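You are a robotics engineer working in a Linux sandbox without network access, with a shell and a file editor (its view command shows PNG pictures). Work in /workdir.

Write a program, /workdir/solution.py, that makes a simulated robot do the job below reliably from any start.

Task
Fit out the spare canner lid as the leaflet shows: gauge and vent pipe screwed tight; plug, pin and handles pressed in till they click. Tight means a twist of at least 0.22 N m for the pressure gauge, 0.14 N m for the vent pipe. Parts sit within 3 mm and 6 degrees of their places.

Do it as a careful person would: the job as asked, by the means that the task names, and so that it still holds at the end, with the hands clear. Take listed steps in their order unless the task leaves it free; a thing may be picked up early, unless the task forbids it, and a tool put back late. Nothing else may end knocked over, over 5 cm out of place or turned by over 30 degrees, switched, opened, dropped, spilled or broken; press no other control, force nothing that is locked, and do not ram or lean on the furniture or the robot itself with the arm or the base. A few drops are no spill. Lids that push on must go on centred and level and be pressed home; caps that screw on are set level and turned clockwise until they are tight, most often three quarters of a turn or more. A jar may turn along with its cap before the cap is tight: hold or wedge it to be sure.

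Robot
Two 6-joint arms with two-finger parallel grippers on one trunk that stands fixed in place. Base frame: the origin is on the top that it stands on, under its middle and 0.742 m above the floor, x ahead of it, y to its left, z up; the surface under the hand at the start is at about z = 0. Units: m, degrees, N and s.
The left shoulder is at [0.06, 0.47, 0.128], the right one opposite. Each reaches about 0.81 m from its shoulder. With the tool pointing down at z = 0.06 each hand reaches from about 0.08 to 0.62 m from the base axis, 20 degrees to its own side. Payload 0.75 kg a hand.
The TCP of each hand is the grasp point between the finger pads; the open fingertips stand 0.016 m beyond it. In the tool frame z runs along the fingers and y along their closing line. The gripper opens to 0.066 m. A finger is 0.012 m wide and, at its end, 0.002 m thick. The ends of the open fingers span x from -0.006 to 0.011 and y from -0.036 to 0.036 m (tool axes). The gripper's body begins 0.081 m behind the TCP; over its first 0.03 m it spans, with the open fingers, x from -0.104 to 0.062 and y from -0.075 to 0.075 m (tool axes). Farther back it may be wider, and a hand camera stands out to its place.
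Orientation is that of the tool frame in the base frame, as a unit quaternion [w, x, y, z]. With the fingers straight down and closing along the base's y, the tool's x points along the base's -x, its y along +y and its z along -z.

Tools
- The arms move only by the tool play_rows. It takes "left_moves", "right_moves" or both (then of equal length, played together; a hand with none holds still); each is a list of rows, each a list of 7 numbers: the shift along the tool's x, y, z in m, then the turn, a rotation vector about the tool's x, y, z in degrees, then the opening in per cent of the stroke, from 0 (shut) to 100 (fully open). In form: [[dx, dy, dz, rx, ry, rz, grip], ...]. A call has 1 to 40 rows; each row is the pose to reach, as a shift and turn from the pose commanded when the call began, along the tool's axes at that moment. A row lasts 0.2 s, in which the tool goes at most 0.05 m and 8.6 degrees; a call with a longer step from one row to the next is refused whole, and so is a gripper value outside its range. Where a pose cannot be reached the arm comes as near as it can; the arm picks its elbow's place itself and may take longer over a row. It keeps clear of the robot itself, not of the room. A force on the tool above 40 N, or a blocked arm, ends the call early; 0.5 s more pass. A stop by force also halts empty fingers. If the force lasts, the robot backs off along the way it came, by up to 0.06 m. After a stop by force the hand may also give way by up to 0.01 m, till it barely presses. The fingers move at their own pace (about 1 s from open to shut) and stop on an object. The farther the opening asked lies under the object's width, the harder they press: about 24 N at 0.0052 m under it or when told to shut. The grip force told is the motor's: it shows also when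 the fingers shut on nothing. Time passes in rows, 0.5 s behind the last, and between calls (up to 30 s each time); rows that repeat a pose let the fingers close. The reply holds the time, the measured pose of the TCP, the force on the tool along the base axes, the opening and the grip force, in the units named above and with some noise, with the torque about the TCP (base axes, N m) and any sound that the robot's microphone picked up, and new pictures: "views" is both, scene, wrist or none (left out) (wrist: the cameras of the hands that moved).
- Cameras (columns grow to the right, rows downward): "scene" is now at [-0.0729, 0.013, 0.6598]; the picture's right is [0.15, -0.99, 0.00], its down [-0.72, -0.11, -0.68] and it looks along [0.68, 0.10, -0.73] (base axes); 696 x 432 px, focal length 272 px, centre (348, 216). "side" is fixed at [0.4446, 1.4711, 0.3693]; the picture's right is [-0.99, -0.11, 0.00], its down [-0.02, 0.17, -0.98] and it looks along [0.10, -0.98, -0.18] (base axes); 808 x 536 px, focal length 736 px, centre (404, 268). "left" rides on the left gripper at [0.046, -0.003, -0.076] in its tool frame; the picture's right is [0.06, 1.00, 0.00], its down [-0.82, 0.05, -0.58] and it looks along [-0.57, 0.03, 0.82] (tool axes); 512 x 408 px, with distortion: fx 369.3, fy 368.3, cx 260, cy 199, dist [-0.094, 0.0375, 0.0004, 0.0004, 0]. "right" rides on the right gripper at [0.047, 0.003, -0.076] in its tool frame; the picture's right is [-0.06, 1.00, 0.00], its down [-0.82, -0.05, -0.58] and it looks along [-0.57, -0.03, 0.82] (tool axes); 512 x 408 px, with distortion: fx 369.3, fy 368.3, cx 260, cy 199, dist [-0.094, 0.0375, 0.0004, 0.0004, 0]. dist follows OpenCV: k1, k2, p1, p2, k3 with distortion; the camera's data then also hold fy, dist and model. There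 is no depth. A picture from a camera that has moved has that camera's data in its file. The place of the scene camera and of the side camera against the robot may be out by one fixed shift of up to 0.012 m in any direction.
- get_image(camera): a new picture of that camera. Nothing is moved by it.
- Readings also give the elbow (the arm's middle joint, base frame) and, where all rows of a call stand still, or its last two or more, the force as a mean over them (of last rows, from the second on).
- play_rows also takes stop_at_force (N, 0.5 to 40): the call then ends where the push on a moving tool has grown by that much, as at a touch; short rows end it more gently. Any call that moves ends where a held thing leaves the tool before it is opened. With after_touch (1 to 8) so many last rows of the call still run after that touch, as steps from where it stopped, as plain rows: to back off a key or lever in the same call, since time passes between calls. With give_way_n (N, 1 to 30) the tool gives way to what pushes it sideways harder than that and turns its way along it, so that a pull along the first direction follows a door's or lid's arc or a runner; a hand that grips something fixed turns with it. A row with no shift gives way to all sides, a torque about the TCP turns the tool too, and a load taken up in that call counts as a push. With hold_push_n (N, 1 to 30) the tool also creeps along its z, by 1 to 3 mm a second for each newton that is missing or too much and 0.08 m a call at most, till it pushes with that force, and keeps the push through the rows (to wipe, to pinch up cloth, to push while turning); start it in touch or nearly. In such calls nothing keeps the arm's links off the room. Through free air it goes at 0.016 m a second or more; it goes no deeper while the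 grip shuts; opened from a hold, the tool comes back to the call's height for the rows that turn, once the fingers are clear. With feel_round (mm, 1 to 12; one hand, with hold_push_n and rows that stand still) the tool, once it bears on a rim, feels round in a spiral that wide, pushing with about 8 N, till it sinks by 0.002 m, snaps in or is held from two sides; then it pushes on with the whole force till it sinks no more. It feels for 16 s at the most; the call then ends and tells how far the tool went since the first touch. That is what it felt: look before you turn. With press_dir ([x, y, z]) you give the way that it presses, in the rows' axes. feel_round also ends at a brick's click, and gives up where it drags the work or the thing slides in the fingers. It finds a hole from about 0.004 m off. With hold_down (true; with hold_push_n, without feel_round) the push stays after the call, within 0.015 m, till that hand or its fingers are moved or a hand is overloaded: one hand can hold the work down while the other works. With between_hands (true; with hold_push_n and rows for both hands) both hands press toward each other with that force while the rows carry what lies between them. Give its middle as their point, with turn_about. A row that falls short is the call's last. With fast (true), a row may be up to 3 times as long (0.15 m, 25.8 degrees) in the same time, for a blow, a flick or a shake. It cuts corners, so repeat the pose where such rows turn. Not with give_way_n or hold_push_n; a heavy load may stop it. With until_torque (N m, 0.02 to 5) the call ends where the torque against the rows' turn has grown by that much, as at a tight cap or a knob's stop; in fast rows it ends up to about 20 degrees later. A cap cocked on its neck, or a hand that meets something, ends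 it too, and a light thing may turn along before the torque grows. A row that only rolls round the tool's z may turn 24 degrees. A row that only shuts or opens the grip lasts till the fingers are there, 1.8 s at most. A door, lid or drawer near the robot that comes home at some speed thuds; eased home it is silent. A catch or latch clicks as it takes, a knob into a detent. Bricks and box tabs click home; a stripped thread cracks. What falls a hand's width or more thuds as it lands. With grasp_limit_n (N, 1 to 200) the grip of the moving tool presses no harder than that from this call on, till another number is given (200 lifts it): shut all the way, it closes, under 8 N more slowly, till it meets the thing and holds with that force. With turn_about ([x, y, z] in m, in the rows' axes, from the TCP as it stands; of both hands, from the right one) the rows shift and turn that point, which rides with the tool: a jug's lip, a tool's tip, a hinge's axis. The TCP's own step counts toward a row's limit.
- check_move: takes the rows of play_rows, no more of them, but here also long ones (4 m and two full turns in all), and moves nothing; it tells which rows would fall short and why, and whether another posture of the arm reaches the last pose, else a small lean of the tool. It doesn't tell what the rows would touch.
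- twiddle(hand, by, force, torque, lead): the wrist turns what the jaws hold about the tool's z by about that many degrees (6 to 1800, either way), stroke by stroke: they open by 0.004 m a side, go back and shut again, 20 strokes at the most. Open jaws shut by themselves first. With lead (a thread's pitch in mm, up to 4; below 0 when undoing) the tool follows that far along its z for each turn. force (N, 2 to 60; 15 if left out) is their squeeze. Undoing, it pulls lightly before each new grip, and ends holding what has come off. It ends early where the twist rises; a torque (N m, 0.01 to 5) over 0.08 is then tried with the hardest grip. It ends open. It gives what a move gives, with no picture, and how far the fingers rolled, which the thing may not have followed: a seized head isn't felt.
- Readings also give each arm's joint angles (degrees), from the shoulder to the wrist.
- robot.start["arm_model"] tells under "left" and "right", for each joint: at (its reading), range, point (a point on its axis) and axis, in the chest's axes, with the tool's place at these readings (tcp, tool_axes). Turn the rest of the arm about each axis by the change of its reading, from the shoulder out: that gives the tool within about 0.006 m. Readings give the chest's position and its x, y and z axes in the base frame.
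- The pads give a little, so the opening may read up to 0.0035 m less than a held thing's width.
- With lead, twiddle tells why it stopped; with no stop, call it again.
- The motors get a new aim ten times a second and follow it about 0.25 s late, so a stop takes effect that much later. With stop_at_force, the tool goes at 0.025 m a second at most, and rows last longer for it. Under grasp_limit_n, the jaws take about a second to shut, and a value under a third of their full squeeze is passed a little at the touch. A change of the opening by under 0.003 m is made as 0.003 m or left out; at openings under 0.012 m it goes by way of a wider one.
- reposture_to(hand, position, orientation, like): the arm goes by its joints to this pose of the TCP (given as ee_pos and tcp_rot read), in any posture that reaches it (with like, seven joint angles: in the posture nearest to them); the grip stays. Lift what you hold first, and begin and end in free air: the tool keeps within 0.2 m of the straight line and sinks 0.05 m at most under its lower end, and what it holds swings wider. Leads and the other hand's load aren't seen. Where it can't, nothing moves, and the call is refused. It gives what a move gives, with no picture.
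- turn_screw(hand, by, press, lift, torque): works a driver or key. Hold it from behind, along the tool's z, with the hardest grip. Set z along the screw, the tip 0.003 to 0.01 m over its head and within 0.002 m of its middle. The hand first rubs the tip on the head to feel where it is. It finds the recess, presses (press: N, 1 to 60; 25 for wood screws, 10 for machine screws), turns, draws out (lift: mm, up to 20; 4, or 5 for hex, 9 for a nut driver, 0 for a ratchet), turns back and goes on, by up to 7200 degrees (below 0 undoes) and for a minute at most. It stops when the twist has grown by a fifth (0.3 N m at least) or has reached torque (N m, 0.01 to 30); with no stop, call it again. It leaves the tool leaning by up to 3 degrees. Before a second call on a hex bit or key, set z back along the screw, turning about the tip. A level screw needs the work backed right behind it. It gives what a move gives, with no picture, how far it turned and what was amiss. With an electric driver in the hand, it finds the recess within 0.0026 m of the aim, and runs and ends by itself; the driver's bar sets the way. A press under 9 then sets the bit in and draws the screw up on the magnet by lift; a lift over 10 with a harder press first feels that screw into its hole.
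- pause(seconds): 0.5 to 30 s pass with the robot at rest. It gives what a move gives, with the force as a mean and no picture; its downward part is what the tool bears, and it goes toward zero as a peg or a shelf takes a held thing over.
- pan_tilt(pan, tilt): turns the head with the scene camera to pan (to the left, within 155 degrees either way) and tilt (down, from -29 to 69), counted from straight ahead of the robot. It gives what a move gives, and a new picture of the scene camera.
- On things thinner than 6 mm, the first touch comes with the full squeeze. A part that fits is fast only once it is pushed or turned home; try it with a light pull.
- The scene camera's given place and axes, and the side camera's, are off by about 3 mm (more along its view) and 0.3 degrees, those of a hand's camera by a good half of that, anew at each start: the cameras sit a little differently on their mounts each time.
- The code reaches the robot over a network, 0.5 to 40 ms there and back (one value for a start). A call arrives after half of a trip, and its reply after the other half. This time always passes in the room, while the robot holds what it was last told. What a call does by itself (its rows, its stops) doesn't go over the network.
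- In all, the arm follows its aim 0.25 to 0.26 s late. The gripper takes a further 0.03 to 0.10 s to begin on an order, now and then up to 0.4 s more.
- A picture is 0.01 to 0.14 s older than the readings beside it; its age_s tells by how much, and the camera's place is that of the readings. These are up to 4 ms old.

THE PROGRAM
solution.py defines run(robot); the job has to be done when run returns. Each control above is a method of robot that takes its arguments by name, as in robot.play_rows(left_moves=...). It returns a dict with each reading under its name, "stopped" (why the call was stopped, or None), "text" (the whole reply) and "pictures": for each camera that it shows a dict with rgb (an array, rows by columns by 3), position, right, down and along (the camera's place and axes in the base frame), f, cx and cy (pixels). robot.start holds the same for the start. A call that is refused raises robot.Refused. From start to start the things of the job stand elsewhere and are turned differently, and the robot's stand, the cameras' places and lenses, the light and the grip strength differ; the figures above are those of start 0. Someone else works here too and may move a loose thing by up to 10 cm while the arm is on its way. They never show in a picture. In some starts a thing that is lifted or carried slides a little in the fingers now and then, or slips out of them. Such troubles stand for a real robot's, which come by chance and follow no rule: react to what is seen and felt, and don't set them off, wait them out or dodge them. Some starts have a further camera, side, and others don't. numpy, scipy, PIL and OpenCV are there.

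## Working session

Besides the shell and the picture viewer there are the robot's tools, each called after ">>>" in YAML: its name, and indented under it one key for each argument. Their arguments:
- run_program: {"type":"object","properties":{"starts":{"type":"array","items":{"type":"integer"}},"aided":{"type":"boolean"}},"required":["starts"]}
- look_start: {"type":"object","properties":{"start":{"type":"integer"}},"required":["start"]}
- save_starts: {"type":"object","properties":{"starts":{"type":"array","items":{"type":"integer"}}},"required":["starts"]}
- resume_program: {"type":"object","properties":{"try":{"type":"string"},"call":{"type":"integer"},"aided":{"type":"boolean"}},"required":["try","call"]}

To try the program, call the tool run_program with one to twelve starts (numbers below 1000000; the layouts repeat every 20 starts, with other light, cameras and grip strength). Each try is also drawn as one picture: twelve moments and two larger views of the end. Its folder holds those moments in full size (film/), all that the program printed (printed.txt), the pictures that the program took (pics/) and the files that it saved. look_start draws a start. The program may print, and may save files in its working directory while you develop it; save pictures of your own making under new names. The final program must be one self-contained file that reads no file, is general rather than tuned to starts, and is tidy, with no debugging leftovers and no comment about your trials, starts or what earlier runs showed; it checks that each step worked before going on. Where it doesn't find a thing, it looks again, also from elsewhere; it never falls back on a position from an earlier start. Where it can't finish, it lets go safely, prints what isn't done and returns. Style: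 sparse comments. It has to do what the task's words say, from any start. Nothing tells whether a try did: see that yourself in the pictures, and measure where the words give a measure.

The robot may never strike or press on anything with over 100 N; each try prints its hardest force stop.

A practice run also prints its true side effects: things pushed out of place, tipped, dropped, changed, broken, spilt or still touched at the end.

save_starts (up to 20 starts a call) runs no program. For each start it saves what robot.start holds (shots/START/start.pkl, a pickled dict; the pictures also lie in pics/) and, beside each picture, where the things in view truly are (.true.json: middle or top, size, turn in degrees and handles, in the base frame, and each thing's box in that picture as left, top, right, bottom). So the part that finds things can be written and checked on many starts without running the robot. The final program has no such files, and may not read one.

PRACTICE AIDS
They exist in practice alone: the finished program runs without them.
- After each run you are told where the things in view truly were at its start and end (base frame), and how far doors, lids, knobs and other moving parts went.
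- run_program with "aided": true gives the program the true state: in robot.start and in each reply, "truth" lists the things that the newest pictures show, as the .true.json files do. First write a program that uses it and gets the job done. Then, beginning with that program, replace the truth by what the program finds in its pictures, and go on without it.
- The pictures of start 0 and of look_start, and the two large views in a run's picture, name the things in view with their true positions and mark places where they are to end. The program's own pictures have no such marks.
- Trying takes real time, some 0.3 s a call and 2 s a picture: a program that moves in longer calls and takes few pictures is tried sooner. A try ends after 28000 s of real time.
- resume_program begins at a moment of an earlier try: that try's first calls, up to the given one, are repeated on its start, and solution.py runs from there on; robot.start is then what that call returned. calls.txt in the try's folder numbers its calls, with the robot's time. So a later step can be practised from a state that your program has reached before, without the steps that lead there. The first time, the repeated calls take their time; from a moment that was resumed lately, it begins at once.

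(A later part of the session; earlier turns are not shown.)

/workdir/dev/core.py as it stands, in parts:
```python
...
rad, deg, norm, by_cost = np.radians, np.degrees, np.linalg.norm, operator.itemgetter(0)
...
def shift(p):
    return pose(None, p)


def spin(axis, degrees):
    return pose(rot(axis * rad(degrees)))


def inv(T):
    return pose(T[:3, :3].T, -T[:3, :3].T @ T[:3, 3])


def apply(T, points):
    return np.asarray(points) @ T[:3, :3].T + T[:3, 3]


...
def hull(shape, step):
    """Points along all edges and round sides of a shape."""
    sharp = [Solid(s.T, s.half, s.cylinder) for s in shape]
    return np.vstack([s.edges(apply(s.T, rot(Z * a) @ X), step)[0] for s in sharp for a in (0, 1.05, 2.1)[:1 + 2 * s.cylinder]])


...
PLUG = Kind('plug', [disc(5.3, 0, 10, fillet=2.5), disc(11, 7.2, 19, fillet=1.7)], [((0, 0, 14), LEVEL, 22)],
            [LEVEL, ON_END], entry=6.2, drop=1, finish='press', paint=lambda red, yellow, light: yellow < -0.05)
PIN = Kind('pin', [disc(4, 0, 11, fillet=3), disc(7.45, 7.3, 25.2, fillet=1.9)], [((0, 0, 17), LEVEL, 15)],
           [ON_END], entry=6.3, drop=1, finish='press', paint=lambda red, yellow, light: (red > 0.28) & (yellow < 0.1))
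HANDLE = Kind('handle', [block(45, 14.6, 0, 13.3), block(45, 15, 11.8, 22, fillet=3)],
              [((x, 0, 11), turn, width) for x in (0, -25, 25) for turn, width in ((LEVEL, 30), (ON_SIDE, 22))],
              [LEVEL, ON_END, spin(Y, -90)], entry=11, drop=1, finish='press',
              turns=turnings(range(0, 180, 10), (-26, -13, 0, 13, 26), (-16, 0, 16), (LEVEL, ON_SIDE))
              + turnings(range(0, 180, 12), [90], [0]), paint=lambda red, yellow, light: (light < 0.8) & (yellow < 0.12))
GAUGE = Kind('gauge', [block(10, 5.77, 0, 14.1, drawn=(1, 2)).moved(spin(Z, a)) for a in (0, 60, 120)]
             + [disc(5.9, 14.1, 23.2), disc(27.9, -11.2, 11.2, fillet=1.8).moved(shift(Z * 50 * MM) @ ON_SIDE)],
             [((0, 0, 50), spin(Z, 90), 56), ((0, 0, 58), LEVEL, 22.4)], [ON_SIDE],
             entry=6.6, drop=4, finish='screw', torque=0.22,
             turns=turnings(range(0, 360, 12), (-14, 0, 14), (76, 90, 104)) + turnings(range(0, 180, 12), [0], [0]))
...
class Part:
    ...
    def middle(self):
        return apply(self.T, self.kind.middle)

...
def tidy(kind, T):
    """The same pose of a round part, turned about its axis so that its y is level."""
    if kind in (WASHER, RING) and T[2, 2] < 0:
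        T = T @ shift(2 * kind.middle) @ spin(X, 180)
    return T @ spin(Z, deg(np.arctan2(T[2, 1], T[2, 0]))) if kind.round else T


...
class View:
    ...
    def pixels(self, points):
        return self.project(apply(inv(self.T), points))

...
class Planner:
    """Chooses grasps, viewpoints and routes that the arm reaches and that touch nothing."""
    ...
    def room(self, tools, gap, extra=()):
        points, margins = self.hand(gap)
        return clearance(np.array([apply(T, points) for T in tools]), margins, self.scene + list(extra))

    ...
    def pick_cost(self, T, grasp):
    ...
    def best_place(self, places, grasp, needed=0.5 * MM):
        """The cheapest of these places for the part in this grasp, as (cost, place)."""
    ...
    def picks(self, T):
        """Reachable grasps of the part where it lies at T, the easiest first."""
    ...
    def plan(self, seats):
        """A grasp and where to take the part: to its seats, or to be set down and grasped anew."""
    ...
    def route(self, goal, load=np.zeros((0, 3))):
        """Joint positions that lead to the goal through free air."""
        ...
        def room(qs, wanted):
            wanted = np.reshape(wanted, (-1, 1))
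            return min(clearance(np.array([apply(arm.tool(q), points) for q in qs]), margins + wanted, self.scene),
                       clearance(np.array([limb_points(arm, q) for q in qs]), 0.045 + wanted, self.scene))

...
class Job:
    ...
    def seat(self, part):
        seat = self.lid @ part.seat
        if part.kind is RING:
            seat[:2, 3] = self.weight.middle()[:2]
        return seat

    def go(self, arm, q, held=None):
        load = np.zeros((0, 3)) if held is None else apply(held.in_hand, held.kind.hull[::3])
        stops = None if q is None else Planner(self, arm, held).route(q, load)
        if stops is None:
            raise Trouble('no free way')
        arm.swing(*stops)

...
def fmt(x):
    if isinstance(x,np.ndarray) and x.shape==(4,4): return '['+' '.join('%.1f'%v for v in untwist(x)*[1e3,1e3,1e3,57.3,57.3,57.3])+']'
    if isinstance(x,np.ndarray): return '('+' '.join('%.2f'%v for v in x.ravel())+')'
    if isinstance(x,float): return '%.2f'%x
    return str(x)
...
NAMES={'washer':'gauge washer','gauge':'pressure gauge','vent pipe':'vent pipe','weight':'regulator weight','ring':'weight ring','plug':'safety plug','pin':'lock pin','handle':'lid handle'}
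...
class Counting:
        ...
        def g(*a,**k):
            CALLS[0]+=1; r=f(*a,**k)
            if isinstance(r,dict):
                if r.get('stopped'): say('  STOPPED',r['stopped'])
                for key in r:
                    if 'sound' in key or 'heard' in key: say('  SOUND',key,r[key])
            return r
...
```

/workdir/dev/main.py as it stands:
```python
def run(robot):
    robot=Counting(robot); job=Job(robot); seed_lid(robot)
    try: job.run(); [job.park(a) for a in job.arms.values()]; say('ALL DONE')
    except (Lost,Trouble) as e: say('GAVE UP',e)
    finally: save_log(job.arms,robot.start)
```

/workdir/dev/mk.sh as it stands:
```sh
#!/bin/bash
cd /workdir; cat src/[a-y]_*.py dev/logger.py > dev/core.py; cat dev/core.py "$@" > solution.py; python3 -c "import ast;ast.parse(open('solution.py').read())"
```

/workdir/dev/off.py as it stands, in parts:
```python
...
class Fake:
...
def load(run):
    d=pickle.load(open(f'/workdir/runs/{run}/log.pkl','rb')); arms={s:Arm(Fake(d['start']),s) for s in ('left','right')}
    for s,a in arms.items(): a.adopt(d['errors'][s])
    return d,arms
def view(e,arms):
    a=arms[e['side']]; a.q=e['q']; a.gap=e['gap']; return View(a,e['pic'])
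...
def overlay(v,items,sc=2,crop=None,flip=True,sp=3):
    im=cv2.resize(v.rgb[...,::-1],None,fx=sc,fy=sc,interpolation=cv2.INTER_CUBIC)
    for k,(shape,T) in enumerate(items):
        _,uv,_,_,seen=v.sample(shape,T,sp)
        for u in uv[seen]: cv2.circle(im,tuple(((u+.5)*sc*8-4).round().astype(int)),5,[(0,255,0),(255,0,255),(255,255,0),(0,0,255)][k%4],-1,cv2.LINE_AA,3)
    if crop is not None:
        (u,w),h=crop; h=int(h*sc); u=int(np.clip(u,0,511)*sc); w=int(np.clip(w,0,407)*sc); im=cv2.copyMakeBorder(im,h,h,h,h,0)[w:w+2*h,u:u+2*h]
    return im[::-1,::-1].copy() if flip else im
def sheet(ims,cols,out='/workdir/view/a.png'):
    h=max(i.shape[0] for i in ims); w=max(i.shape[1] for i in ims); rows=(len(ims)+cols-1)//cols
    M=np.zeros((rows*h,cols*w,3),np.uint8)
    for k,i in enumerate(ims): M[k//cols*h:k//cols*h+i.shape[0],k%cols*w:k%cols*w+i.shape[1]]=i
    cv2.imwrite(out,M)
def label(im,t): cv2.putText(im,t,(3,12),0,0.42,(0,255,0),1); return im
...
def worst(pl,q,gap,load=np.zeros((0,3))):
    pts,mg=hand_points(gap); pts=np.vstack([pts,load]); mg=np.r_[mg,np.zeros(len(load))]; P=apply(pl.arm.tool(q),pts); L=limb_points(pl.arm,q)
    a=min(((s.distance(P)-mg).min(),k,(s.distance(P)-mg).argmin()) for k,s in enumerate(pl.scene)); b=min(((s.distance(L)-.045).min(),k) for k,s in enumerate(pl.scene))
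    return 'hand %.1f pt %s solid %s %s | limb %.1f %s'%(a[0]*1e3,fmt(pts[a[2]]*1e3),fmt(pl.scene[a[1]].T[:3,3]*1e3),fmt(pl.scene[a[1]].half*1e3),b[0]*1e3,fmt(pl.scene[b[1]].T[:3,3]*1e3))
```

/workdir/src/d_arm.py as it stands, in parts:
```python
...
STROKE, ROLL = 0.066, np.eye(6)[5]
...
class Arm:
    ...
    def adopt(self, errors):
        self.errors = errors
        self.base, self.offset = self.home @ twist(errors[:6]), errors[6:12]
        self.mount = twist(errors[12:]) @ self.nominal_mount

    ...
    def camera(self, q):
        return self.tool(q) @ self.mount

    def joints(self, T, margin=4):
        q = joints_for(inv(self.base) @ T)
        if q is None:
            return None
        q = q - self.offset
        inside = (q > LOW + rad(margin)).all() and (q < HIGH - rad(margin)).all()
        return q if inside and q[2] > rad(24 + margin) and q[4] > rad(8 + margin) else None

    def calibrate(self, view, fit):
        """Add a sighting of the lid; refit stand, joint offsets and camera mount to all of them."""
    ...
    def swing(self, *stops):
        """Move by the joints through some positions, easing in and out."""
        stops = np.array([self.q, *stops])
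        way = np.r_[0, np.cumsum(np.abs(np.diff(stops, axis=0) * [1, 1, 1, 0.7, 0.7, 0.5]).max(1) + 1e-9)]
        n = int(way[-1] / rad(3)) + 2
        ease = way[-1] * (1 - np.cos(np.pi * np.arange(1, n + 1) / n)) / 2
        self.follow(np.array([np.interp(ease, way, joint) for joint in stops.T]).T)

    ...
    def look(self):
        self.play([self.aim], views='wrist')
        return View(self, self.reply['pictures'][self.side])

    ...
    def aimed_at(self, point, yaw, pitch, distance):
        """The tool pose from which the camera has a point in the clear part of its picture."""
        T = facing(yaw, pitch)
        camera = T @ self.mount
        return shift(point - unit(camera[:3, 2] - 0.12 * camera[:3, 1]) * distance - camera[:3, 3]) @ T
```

View /workdir/runs/036_start41/film.png

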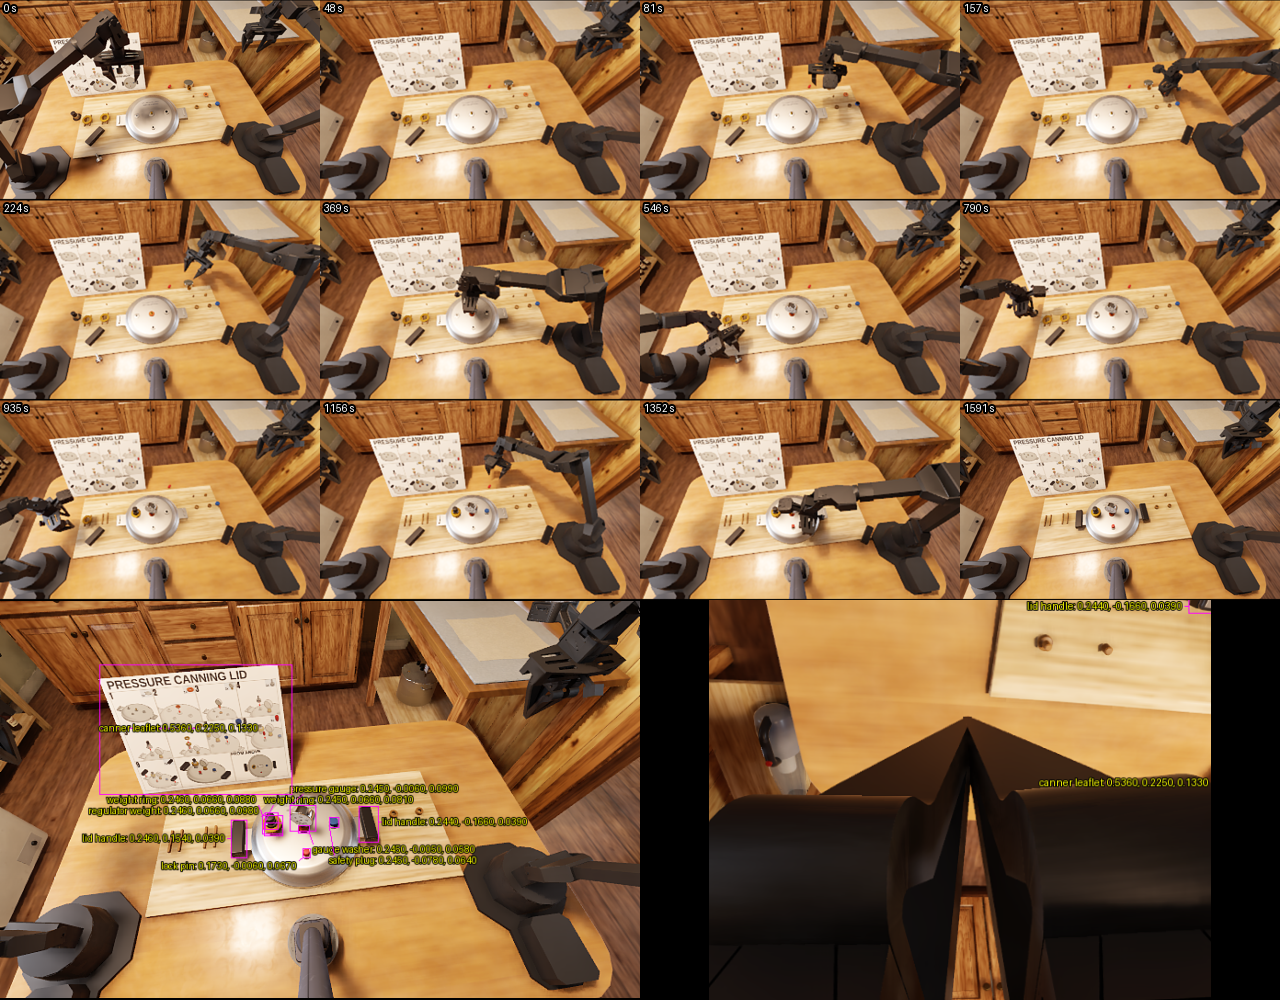

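```bash
cd /workdir && ls view pics | head -60; grep -h "gauge.*yaw\|stroke 10[89]" runs/033_start4[29]/printed.txt | cut -c1-150
```

```text
pics:

view:
a.png
b.png
d_gauge.png
d_handle.png
d_pin.png
d_pipe.png
d_plug.png
d_washer.png
d_weight.png
85|248 examine gauge 3 (0.73) (169.84 -378.69 19.15) true-est (-0.84 0.69 -0.15) tilt 100/99.8 yaw 54.0
119|356 examine gauge 3 (0.69) (-0.39 0.79 101.93) true-est (0.39 -0.79 1.07) tilt 0/0.6 yaw -106.0
180|546   stroke 1086.81 (0.15 1.36 62.40) 0.65 21.60
82|249 examine gauge 3 (0.74) (111.63 -356.75 23.76) true-est (0.37 0.75 -0.76) tilt 90/90.4 yaw -118.0
122|344 examine gauge 3 (0.79) (0.59 0.63 103.58) true-est (-0.59 0.37 -0.58) tilt 0/0.3 yaw -104.0
186|542   stroke 1089.62 (-0.16 -0.15 59.82) 0.73 21.30
320|976   stroke 1085.42 (-0.71 -0.39 17.91) 0.50 24.60
```

```bash
cd /workdir && cat > /tmp/l.py <<'EOF'
import sys; sys.path.insert(0,'/workdir/dev')
from off import *
best=[]
for run in sorted(glob.glob('/workdir/runs/0*_start*/log.pkl')):
    name=run.split('/')[-2]
    if name<'031': continue
    try: d,arms=load(name)
    except Exception as e: continue
    for k,e in enumerate(d['log']):
        if 'pic' in e and e['side']=='left':
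            arms['left'].adopt(e['errors']); a=arms['left']; T=a.camera(e['q']); p=apply(inv(T),np.array([.27,.15,.08]))
            if p[2]>0 and norm(p[:2])<.45*p[2]: best.append((p[2],name,k))
print(sorted(best)[:10])
EOF
python3 /tmp/l.py; ls runs | head -40; ls runs/001*/pics | head
```

```text
[(np.float64(0.2715924774876287), '032_start40', 16), (np.float64(0.3818198907876458), '033_start42', 53)]
002_start3
003_start0
004_start0
005_start0
005_start1
005_start5
006_start0
007_start1
008_start1
009_start0
009_start4
009_start8
010_start4
011_start4
012_start4
013_start4
014_start4
015_start4
016_start4
017_start4
018_start4
019_start4
020_start4
021_start4
022_start4
023_start4
024_start4
025_start4
026_start4
027_start4
028_start4
029_start4
030_start4
031_start21
031_start22
031_start23
031_start25
031_start26
031_start27
031_start28ls: cannot access 'runs/001*/pics': No such file or directory
```

```bash
cd /workdir && cat > dev/lf.py <<'EOF'
def run(robot):
    robot=Counting(robot); job=Job(robot); a=job.arms['left']
    for b in job.arms.values(): b.swing(b.parking)
    job.calibrate(a)
    for k,(p,dist) in enumerate((((.27,.22,.13),.32),((.24,.1,.06),.19),((.24,.22,.06),.19),((.28,.12,.13),.19),((.3,.22,.19),.2))):
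        for yaw,pitch in itertools.product((-10,-25,0),(25,15,5)):
            T=a.aimed_at(np.array(p),yaw,pitch,dist); q=a.joints(T)
            if q is not None and Planner(job,a).room([T],STROKE)>.01:
                job.go(a,q); v=a.look(); cv2.imwrite(f'leaf{k}.png',v.rgb[...,::-1]); break
EOF
dev/mk.sh dev/lf.py
```

```text
(no output)
```

>>> run_program:
  starts: [41]
  aided: true

```text
start 41: the program ran to its end; ended at 66 s after 25 calls; force stops 0; side effects: none; picture: runs/037_start41/film.png
truly, at the start (base frame, m): gauge washer middle [0.345, -0.315, 0.022], turned -90.0 degrees; regulator weight middle [0.303, 0.379, 0.025], turned 18.0 degrees; weight ring middle [0.27, 0.23, 0.024], turned -90.0 degrees; weight ring middle [0.27, 0.315, 0.024], turned -90.0 degrees; pressure gauge middle [0.428, -0.237, 0.02], turned 81.0 degrees; vent pipe middle [0.086, 0.245, 0.015], turned -151.0 degrees; safety plug middle [0.277, -0.356, 0.022], turned 57.0 degrees; lock pin middle [0.441, -0.128, 0.008], turned 53.0 degrees; lid handle middle [0.181, 0.266, 0.023], turned -131.0 degrees; lid handle middle [0.109, -0.342, 0.023], turned -130.0 degrees; spare canner lid middle [0.245, -0.005, 0.042], turned -90.0 degrees; canner board middle [0.255, -0.005, 0.016], turned -90.0 degrees; canner leaflet middle [0.536, 0.225, 0.133], turned -89.0 degrees
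truly, at the end (base frame, m): gauge washer middle [0.345, -0.315, 0.022], turned -90.0 degrees; regulator weight middle [0.303, 0.379, 0.025], turned 18.0 degrees; weight ring middle [0.27, 0.23, 0.024], turned -90.0 degrees; weight ring middle [0.27, 0.315, 0.024], turned -90.0 degrees; pressure gauge middle [0.428, -0.237, 0.02], turned 81.0 degrees; vent pipe middle [0.086, 0.245, 0.015], turned -151.0 degrees; safety plug middle [0.277, -0.356, 0.022], turned 57.0 degrees; lock pin middle [0.441, -0.128, 0.008], turned 53.0 degrees; lid handle middle [0.181, 0.266, 0.023], turned -131.0 degrees; lid handle middle [0.109, -0.342, 0.023], turned -130.0 degrees; canner leaflet middle [0.536, 0.225, 0.133], turned -89.0 degrees; spare canner lid middle [0.245, -0.005, 0.042], turned -90.0 degrees; canner board middle [0.255, -0.005, 0.016], turned -90.0 degrees
```

```bash
cd /workdir && dev/mk.sh dev/main.py; python3 -c "
import cv2,glob,numpy as np
ims=[cv2.resize(cv2.imread(f),None,fx=1.5,fy=1.5,interpolation=cv2.INTER_CUBIC)[:430] for f in sorted(glob.glob('runs/037_start41/leaf*.png'))][:4]
print(len(ims)); ims+=[ims[0]*0]*(4-len(ims))
cv2.imwrite('view/a.png',np.vstack([np.hstack(ims[:2]),np.hstack(ims[2:])]))"
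```

```text
4
```

View /workdir/view/a.png

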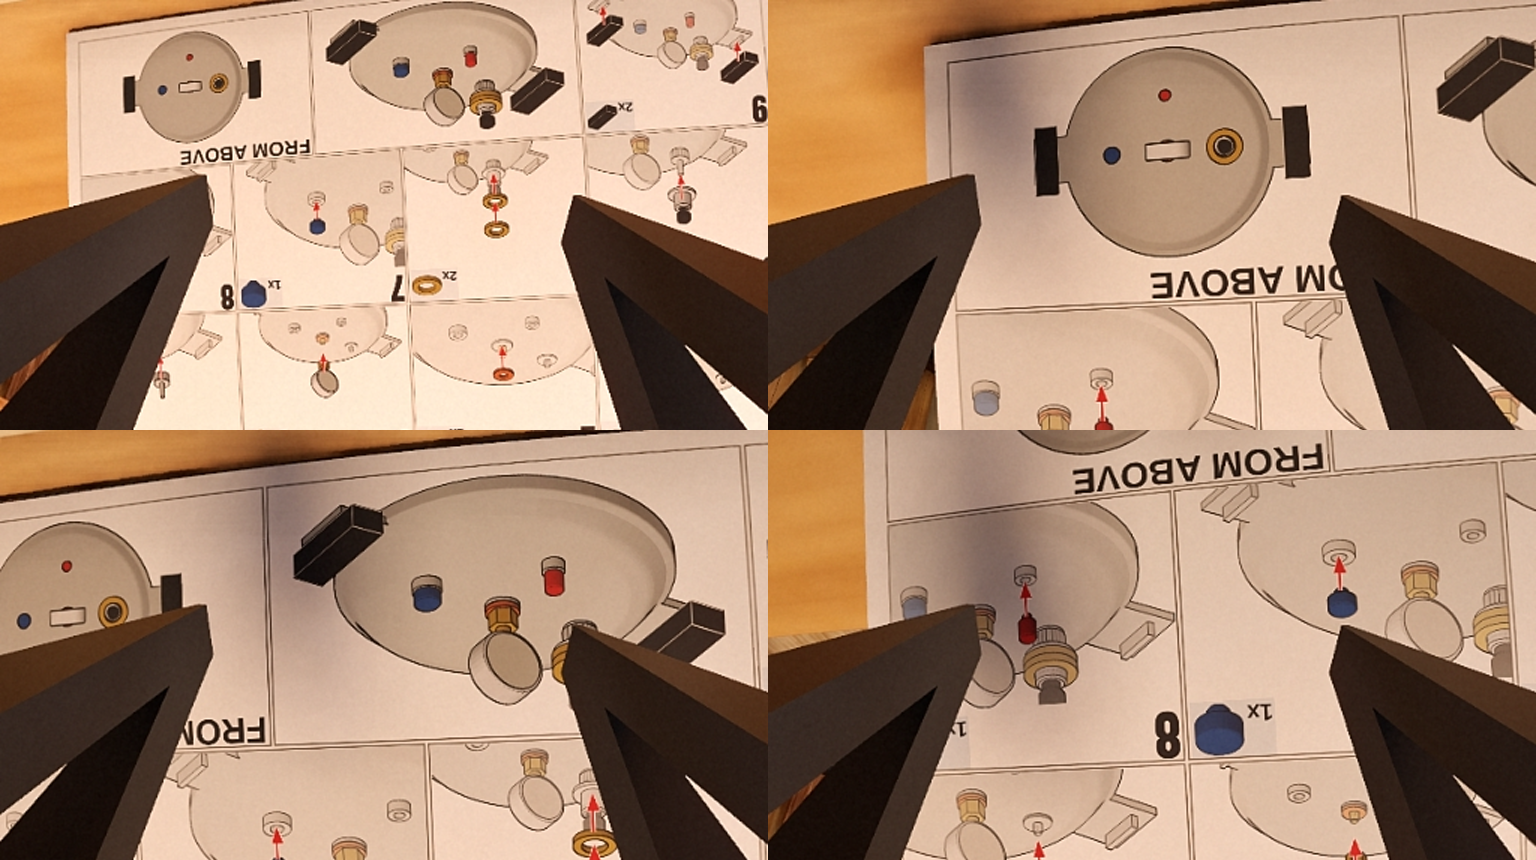

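```bash
cd /workdir && cat > /tmp/l.py <<'EOF'
import sys; sys.path.insert(0,'/workdir/dev')
from off import *
ims=[]
for run,lo,hi in (('033_start46',86,145),('033_start41',86,135),('036_start41',1010,1025)):
    d,arms=load(run)
    for e in d['log']:
        if e['tag']=='round' and lo<e['call']<hi and len(ims)<18:
            v=view(e,arms); p=e['point'] if run<'034' else np.array([0,0,.1]); ims.append(label(overlay(v,[],1.6,(v.pixels(p),80)),'%s %d'%(run,e['call'])))
sheet(ims,6)
EOF
python3 /tmp/l.py
```

```text
(no output)
```

View /workdir/view/a.png

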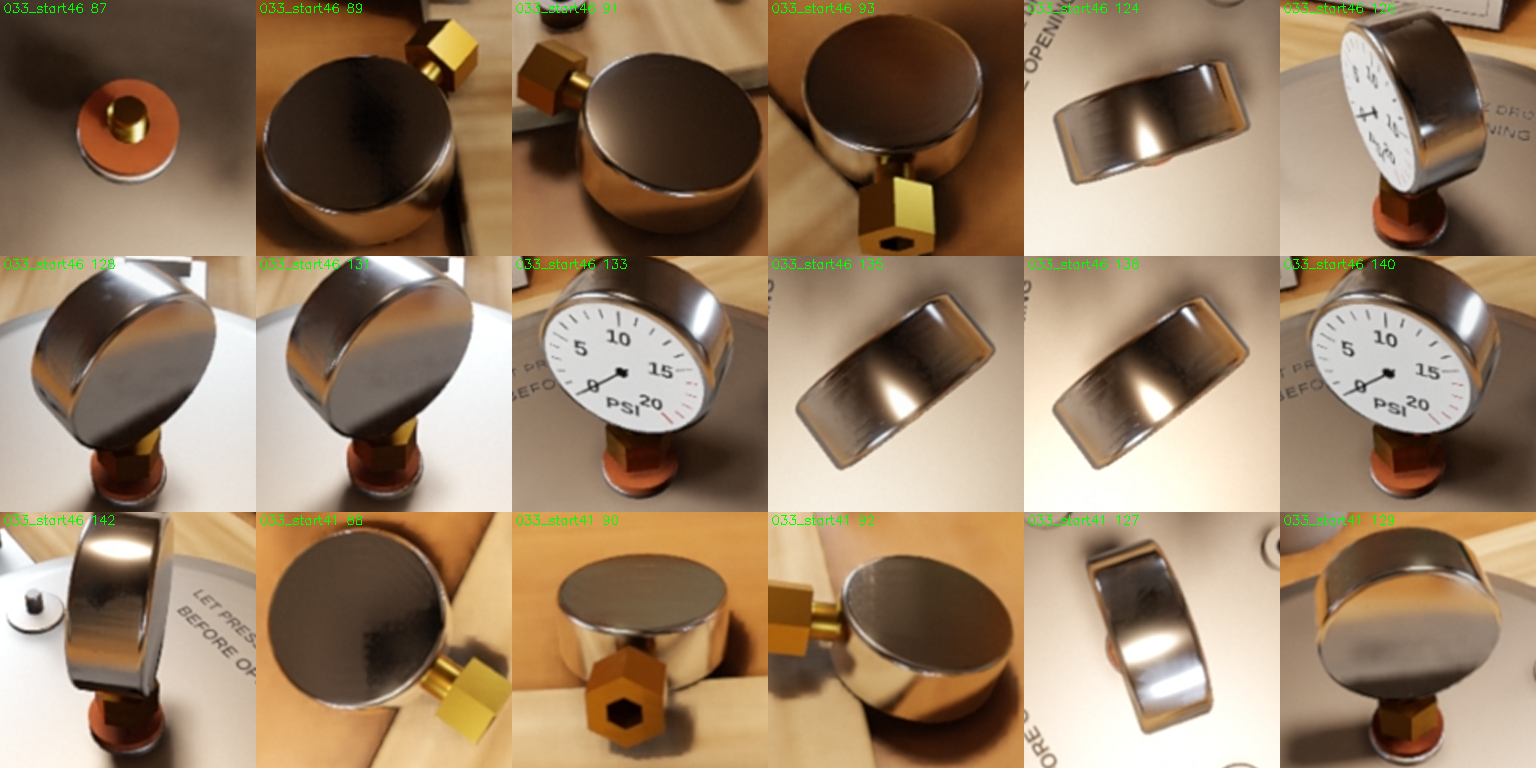

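```bash
cd /workdir && cat > /tmp/l.py <<'EOF'
import sys; sys.path.insert(0,'/workdir/dev')
from off import *
ims=[]
d,arms=load('036_start41')
for e in d['log']:
    if e['tag'] in('pre','held') and e['kind'] in ('pin','plug'):
        K=PIN if e['kind']=='pin' else PLUG
        v=view(e,arms); ims.append(label(overlay(v,[(K.shape,e['T'])],2.2,(v.pixels(apply(e['T'],K.middle)),85),sp=5),'%s %d'%(e['tag'],e['call'])))
sheet(ims,4)
EOF
python3 /tmp/l.py
```

```text
(no output)
```

View /workdir/view/a.png

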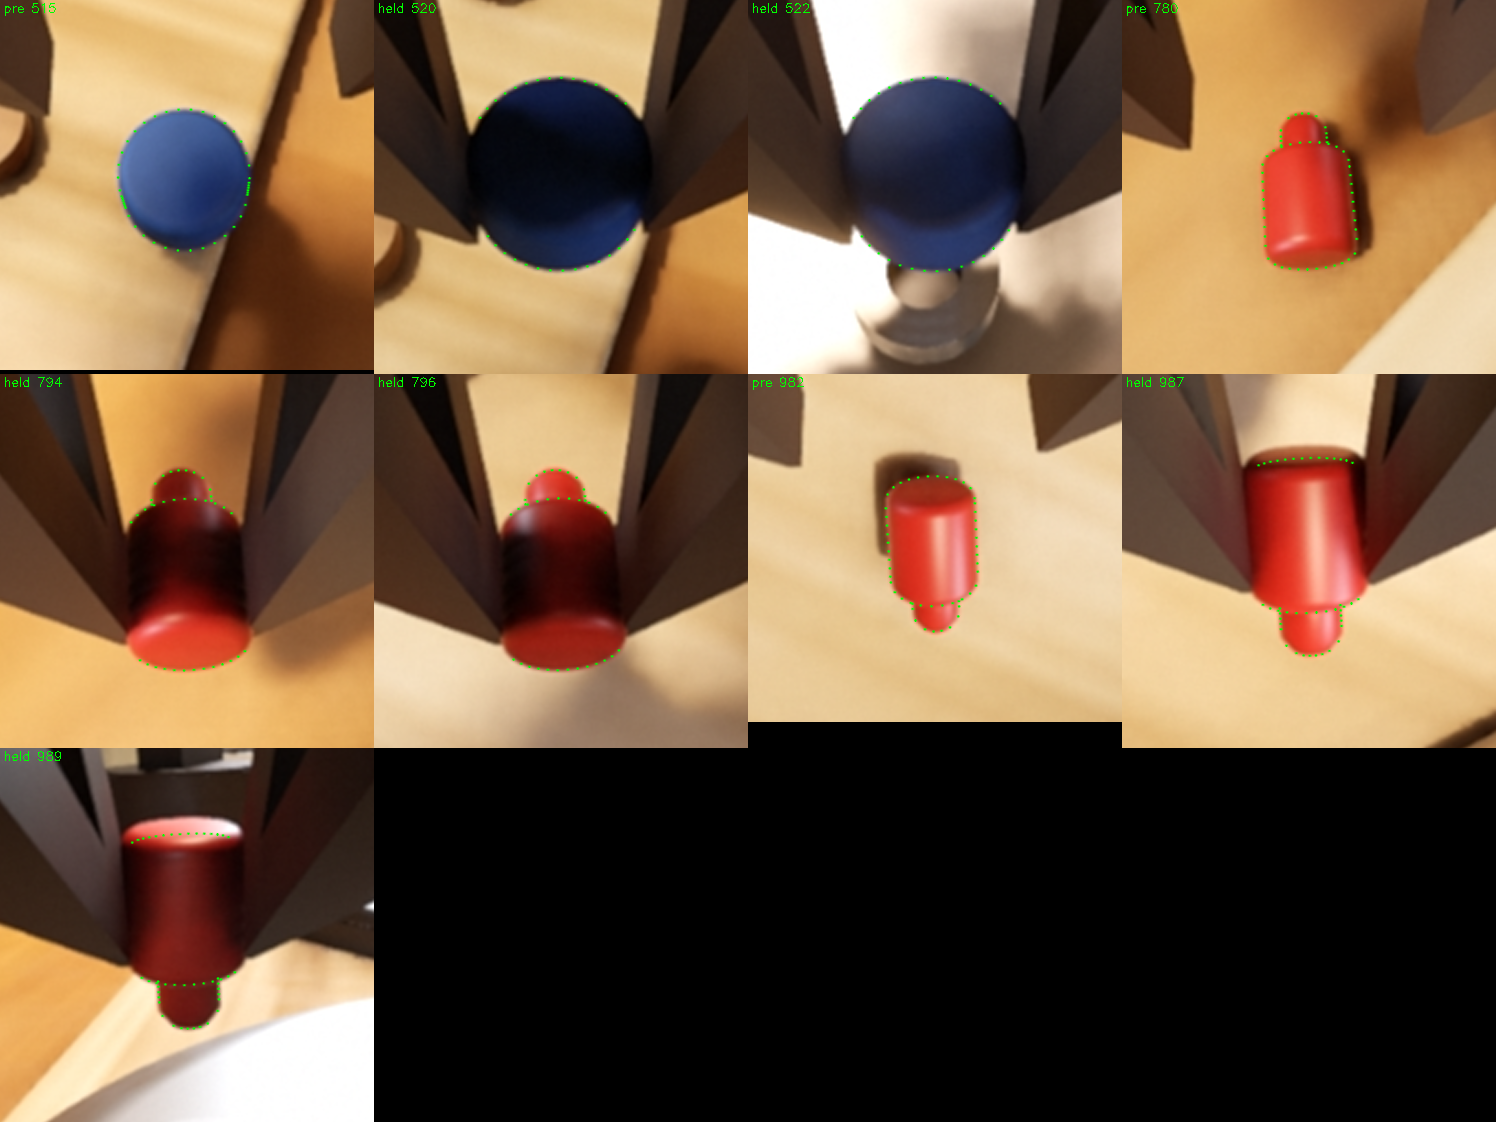

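```bash
cd /workdir && cat > dev/p2.py <<'EOF'
from off import *
import core
from d2 import runs
OUT={**pickle.load(open('/tmp/close0.pkl','rb')),**pickle.load(open('/tmp/close1.pkl','rb'))}
def setup(n,k):
    run=[r for r in runs if int(r[9:])==n][0]
    d,arms=load(run); job=Job(Fake(d['start'])); job.arms=arms
    for a in arms.values(): a.q=a.parking
    for i,p in enumerate(job.parts):
        if (run,i) in OUT:
            p.T=OUT[run,i][0]
            if p.kind is HANDLE and p.T[2,2]<-.5: p.T=p.T@shift(2*p.kind.middle)@spin(X,180)
            p.T=tidy(p.kind,p.T)
        else: p.T=shift(p.holder[0]-p.kind.middle)
        if i<k: p.T=job.seat(p)@spin(Z,-90*(p.kind is GAUGE)); p.done=p.placed=True
    p=job.parts[k]; seats=[shift(Z*p.kind.drop)@job.seat(p)@spin(Z,y) for y in range(0,360,180 if p.kind is HANDLE else 15)]
    return d,job,p,arms[p.side],seats
if __name__=='__main__':
  for n,k in ((32,7),(22,7)):
    d,job,p,a,seats=setup(n,k); g,places=Planner(job,a,p).plan(seats); pl=Planner(job,a,p); c,place=pl.best_place(places,g)
    a.q=a.joints(shift(Z*.035)@p.T@g.T); a.gap=g.width; goal=a.joints(shift(Z*(p.kind.entry+.02))@place@g.T); load_=apply(inv(g.T),p.kind.hull[::3])
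    print(deg(a.q),deg(goal),pl.route(goal,load_) is not None)
    for qq in np.linspace(a.q,goal,6): print(worst(pl,qq,a.gap,load_))
  for n,k in ((25,2),(27,2),(33,1),(39,1),(35,9),(21,9)):
    d,job,p,a,seats=setup(n,k); pl=Planner(job,a,p); picks=pl.picks(p.T); print(n,p.kind.name,fmt(p.T),'base',fmt(a.base),len(picks))
    ok=[(g.key,round(c,1)) for c,g in picks if pl.pick_cost(p.T,g)<9]; print(' ok',len(ok),ok[:12])
    rs=sorted(((pl.room([p.T@g.T],g.opening),i) for i,(c,g) in enumerate(picks)),reverse=True)[:4]
    for r,i in rs: print('  ',picks[i][1].key,worst(pl,a.joints(p.T@picks[i][1].T),picks[i][1].opening))
EOF
cd dev && python3 p2.py
```

```text
0|2 plan pin 3.17 (0, 54, 4, 0) direct
[ -9.205   20.0917 106.1548  45.1164  57.2679  72.833 ] [ 82.6775  47.0902  55.3041 -48.1124 100.7313 114.5666] False
hand 39.0 pt (14.58 -1.53 24.98) solid (10.00 0.00 6.00) (160.00 360.00 6.00) | limb 166.6 (10.00 0.00 6.00)
hand 0.1 pt (-1.10 -9.50 16.00) solid (100.00 -310.00 16.00) (9.00 9.00 4.00) | limb 111.6 (100.00 -310.00 26.00)
hand -6.0 pt (15.85 -3.70 23.23) solid (10.00 0.00 6.00) (160.00 360.00 6.00) | limb 106.9 (100.00 -230.00 17.00)
hand -4.6 pt (14.58 1.53 24.98) solid (10.00 0.00 6.00) (160.00 360.00 6.00) | limb 72.0 (0.00 0.00 110.40)
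hand -18.7 pt (14.58 1.53 24.98) solid (0.00 0.00 32.90) (106.00 106.00 19.90) | limb 11.0 (0.00 0.00 110.40)
hand 20.0 pt (18.93 -1.53 19.00) solid (-72.00 0.00 57.30) (9.00 9.00 4.30) | limb 8.9 (-338.36 4.97 350.90)
0|19 plan pin 4.44 (0, -62, 4, 0) direct
[ 37.6788  11.1019 116.3932 -27.0566  25.5249  47.4296] [  88.6608    8.4512  129.2816 -125.9254   27.4027  -33.5097] False
hand 34.6 pt (13.74 0.00 14.73) solid (10.00 0.00 6.00) (160.00 360.00 6.00) | limb 121.5 (100.00 -310.00 26.00)
hand 25.7 pt (8.90 9.50 16.00) solid (10.00 0.00 6.00) (160.00 360.00 6.00) | limb 116.0 (100.00 -230.00 17.00)
hand 24.5 pt (0.00 75.00 -62.00) solid (0.00 -160.40 34.20) (19.60 2.70 6.00) | limb 94.7 (0.00 -160.40 34.20)
hand 12.3 pt (-12.73 3.70 18.63) solid (0.00 0.00 32.90) (106.00 106.00 19.90) | limb 78.7 (0.00 -72.00 67.50)
hand 4.8 pt (11.66 -16.25 1.00) solid (0.00 0.00 110.40) (27.90 27.90 11.20) | limb 85.7 (0.00 0.00 32.90)
hand 5.0 pt (22.00 -75.00 -85.00) solid (-230.46 3.72 351.17) (55.00 55.00 350.00) | limb 55.0 (-230.46 3.72 351.17)
25 vent pipe [120.0 288.5 23.3 120.4 -4.6 129.4] base [-224.8 424.4 128.7 0.1 -0.2 0.0] 403
 ok 48 [((0, 90, 9, 0), np.float64(0.3)), ((0, 90, 6, 0), np.float64(0.4)), ((0, 105, 9, 0), np.float64(0.6)), ((0, -90, 9, 0), np.float64(0.6)), ((0, -75, 9, 0), np.float64(0.6)), ((0, 90, 4, 0), np.float64(0.6)), ((0, 105, 6, 0), np.float64(0.7)), ((0, -90, 6, 0), np.float64(0.7)), ((0, -75, 6, 0), np.float64(0.8)), ((0, -105, 9, 0), np.float64(0.8)), ((0, 105, 4, 0), np.float64(0.9)), ((0, 90, 4, 0), np.float64(0.9))]
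   (0, -90, 2.5, 0) hand 9.1 pt (-1.10 -20.50 16.00) solid (10.00 0.00 6.00) (160.00 360.00 6.00) | limb 104.5 (324.78 220.00 94.23)
   (0, 90, 2.5, 0) hand 9.0 pt (8.90 20.50 16.00) solid (10.00 0.00 6.00) (160.00 360.00 6.00) | limb 99.5 (324.78 220.00 94.23)
   (0, -75, 2.5, 0) hand 8.3 pt (8.90 20.50 16.00) solid (10.00 0.00 6.00) (160.00 360.00 6.00) | limb 66.8 (324.78 220.00 94.23)
   (0, -105, 2.5, 0) hand 8.2 pt (-1.10 -22.50 16.00) solid (10.00 0.00 6.00) (160.00 360.00 6.00) | limb 108.7 (25.00 320.00 23.50)
27 vent pipe [121.3 396.3 13.6 -117.3 -18.3 -118.1] base [-293.8 475.2 129.9 0.0 0.1 0.1] 292
 ok 56 [((0, 105, 9, 0), np.float64(0.4)), ((0, 105, 6, 0), np.float64(0.5)), ((0, -90, 9, 0), np.float64(0.5)), ((0, -105, 9, 0), np.float64(0.6)), ((0, -75, 9, 0), np.float64(0.6)), ((0, 90, 6, 0), np.float64(0.7)), ((0, -90, 6, 0), np.float64(0.7)), ((0, -105, 6, 0), np.float64(0.7)), ((0, 105, 4, 0), np.float64(0.7)), ((0, -75, 6, 0), np.float64(0.8)), ((0, 90, 4, 0), np.float64(0.9)), ((0, -90, 6, 0), np.float64(0.9))]
   (0, -90, 2.5, 0) hand 13.5 pt (-3.30 25.20 10.00) solid (10.00 0.00 6.00) (160.00 360.00 6.00) | limb 89.5 (324.78 220.00 94.23)
   (0, -105, 2.5, 0) hand 11.7 pt (-4.76 27.00 6.00) solid (10.00 0.00 6.00) (160.00 360.00 6.00) | limb 112.7 (25.00 320.00 23.50)
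   (0, 105, 2.5, 0) hand 11.7 pt (10.74 -27.00 6.00) solid (10.00 0.00 6.00) (160.00 360.00 6.00) | limb 116.3 (25.00 320.00 23.50)
   (0, -90, 4, 0) hand 12.6 pt (-4.76 27.00 6.00) solid (10.00 0.00 6.00) (160.00 360.00 6.00) | limb 88.7 (324.78 220.00 94.23)
33 gauge [150.0 -88.9 26.3 81.5 71.5 57.6] base [-279.2 -466.4 128.6 -0.0 -0.1 -0.4] 35
 ok 0 []
   (0, -140, 4, 0) hand -17.9 pt (-83.33 -25.00 -85.00) solid (0.00 0.00 32.90) (106.00 106.00 19.90) | limb 45.7 (0.00 0.00 32.90)
   (0, -130, 2.5, 0) hand -6.2 pt (11.66 -41.75 1.00) solid (324.78 220.00 94.23) (80.00 280.00 155.00) | limb 67.9 (0.00 0.00 32.90)
   (0, 150, 9, 180) hand -10.6 pt (62.00 22.00 -72.00) solid (0.00 0.00 22.00) (132.00 132.00 9.00) | limb 25.6 (0.00 0.00 32.90)
   (0, -130, 9, 0) hand -11.2 pt (-105.00 -25.00 -85.00) solid (0.00 0.00 32.90) (106.00 106.00 19.90) | limb 63.6 (0.00 0.00 32.90)
39 gauge [182.9 -84.8 12.1 41.6 101.6 100.7] base [-283.9 -464.0 127.4 0.1 0.2 0.1] 16
 ok 0 []
   (0, 130, 2.5, 180) hand -11.0 pt (-1.10 33.00 16.00) solid (324.78 220.00 94.23) (80.00 280.00 155.00) | limb 70.0 (324.78 220.00 94.23)
   (0, -130, 2.5, 0) hand -11.3 pt (8.90 -33.00 16.00) solid (324.78 220.00 94.23) (80.00 280.00 155.00) | limb 72.5 (324.78 220.00 94.23)
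   (0, 120, 2.5, 180) hand -11.5 pt (-1.10 33.00 16.00) solid (324.78 220.00 94.23) (80.00 280.00 155.00) | limb 55.9 (324.78 220.00 94.23)
   (0, -120, 2.5, 0) hand -12.0 pt (8.90 -33.00 16.00) solid (324.78 220.00 94.23) (80.00 280.00 155.00) | limb 59.1 (324.78 220.00 94.23)
35 handle [-157.1 -319.3 6.9 -24.5 -25.4 87.3] base [-281.4 -464.8 128.1 0.1 0.1 -0.7] 0
 ok 0 []
21 handle [-135.6 -337.4 4.4 3.7 -0.3 140.0] base [-193.0 -466.1 128.9 0.1 0.2 -1.1] 341
 ok 0 []
   (4, 0, 2.5, 180) hand 1.6 pt (-1.10 24.00 16.00) solid (10.00 0.00 6.00) (160.00 360.00 6.00) | limb 53.3 (-193.09 -466.11 106.39)
   (4, 0, 2.5, 0) hand 1.5 pt (8.90 -24.00 16.00) solid (10.00 0.00 6.00) (160.00 360.00 6.00) | limb 55.4 (-193.09 -466.11 106.39)
   (4, -12, 2.5, 0) hand 1.1 pt (-1.10 -24.00 16.00) solid (10.00 0.00 6.00) (160.00 360.00 6.00) | limb 69.6 (-193.09 -466.11 106.39)
   (4, 12, 2.5, 180) hand 0.8 pt (8.90 24.00 16.00) solid (10.00 0.00 6.00) (160.00 360.00 6.00) | limb 66.9 (-193.09 -466.11 106.39)
```

```bash
cd /workdir && cat > /tmp/l.py <<'EOF'
import sys; sys.path.insert(0,'/workdir/dev')
from p2 import *
ims=[]
for n,k in ((35,9),(33,1),(39,1),(21,9)):
    d,job,p,a,seats=setup(n,k); print([t for t in d['start']['truth'] if t['name']==NAMES[p.kind.name]])
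    es=[e for e in d['log'] if e['tag']=='round' and norm(e['point']-p.middle())<.03][:3]
    for e in es:
        v=view(e,job.arms); ims.append(label(overlay(v,[(p.kind.shape,p.T)],.8,sp=5),'%d'%n))
    ims+=[ims[0]*0]*(3-len(es))
sheet(ims,3)
EOF
python3 /tmp/l.py
```

```text
[{'name': 'lid handle', 'centre': [0.451, 0.267, 0.023], 'size': [0.03, 0.09, 0.022], 'yaw': -87.0, 'tilt': 0, 'foot_top_z': [0.012, 0.034]}, {'name': 'lid handle', 'centre': [0.183, -0.324, 0.017], 'size': [0.03, 0.09, 0.022], 'yaw': 0.0, 'tilt': 32, 'foot_top_z': [0.0, 0.035]}]Traceback (most recent call last):
  File "/tmp/l.py", line 9, in <module>
    ims+=[ims[0]*0]*(3-len(es))
          ~~~^^^
IndexError: list index out of range
```

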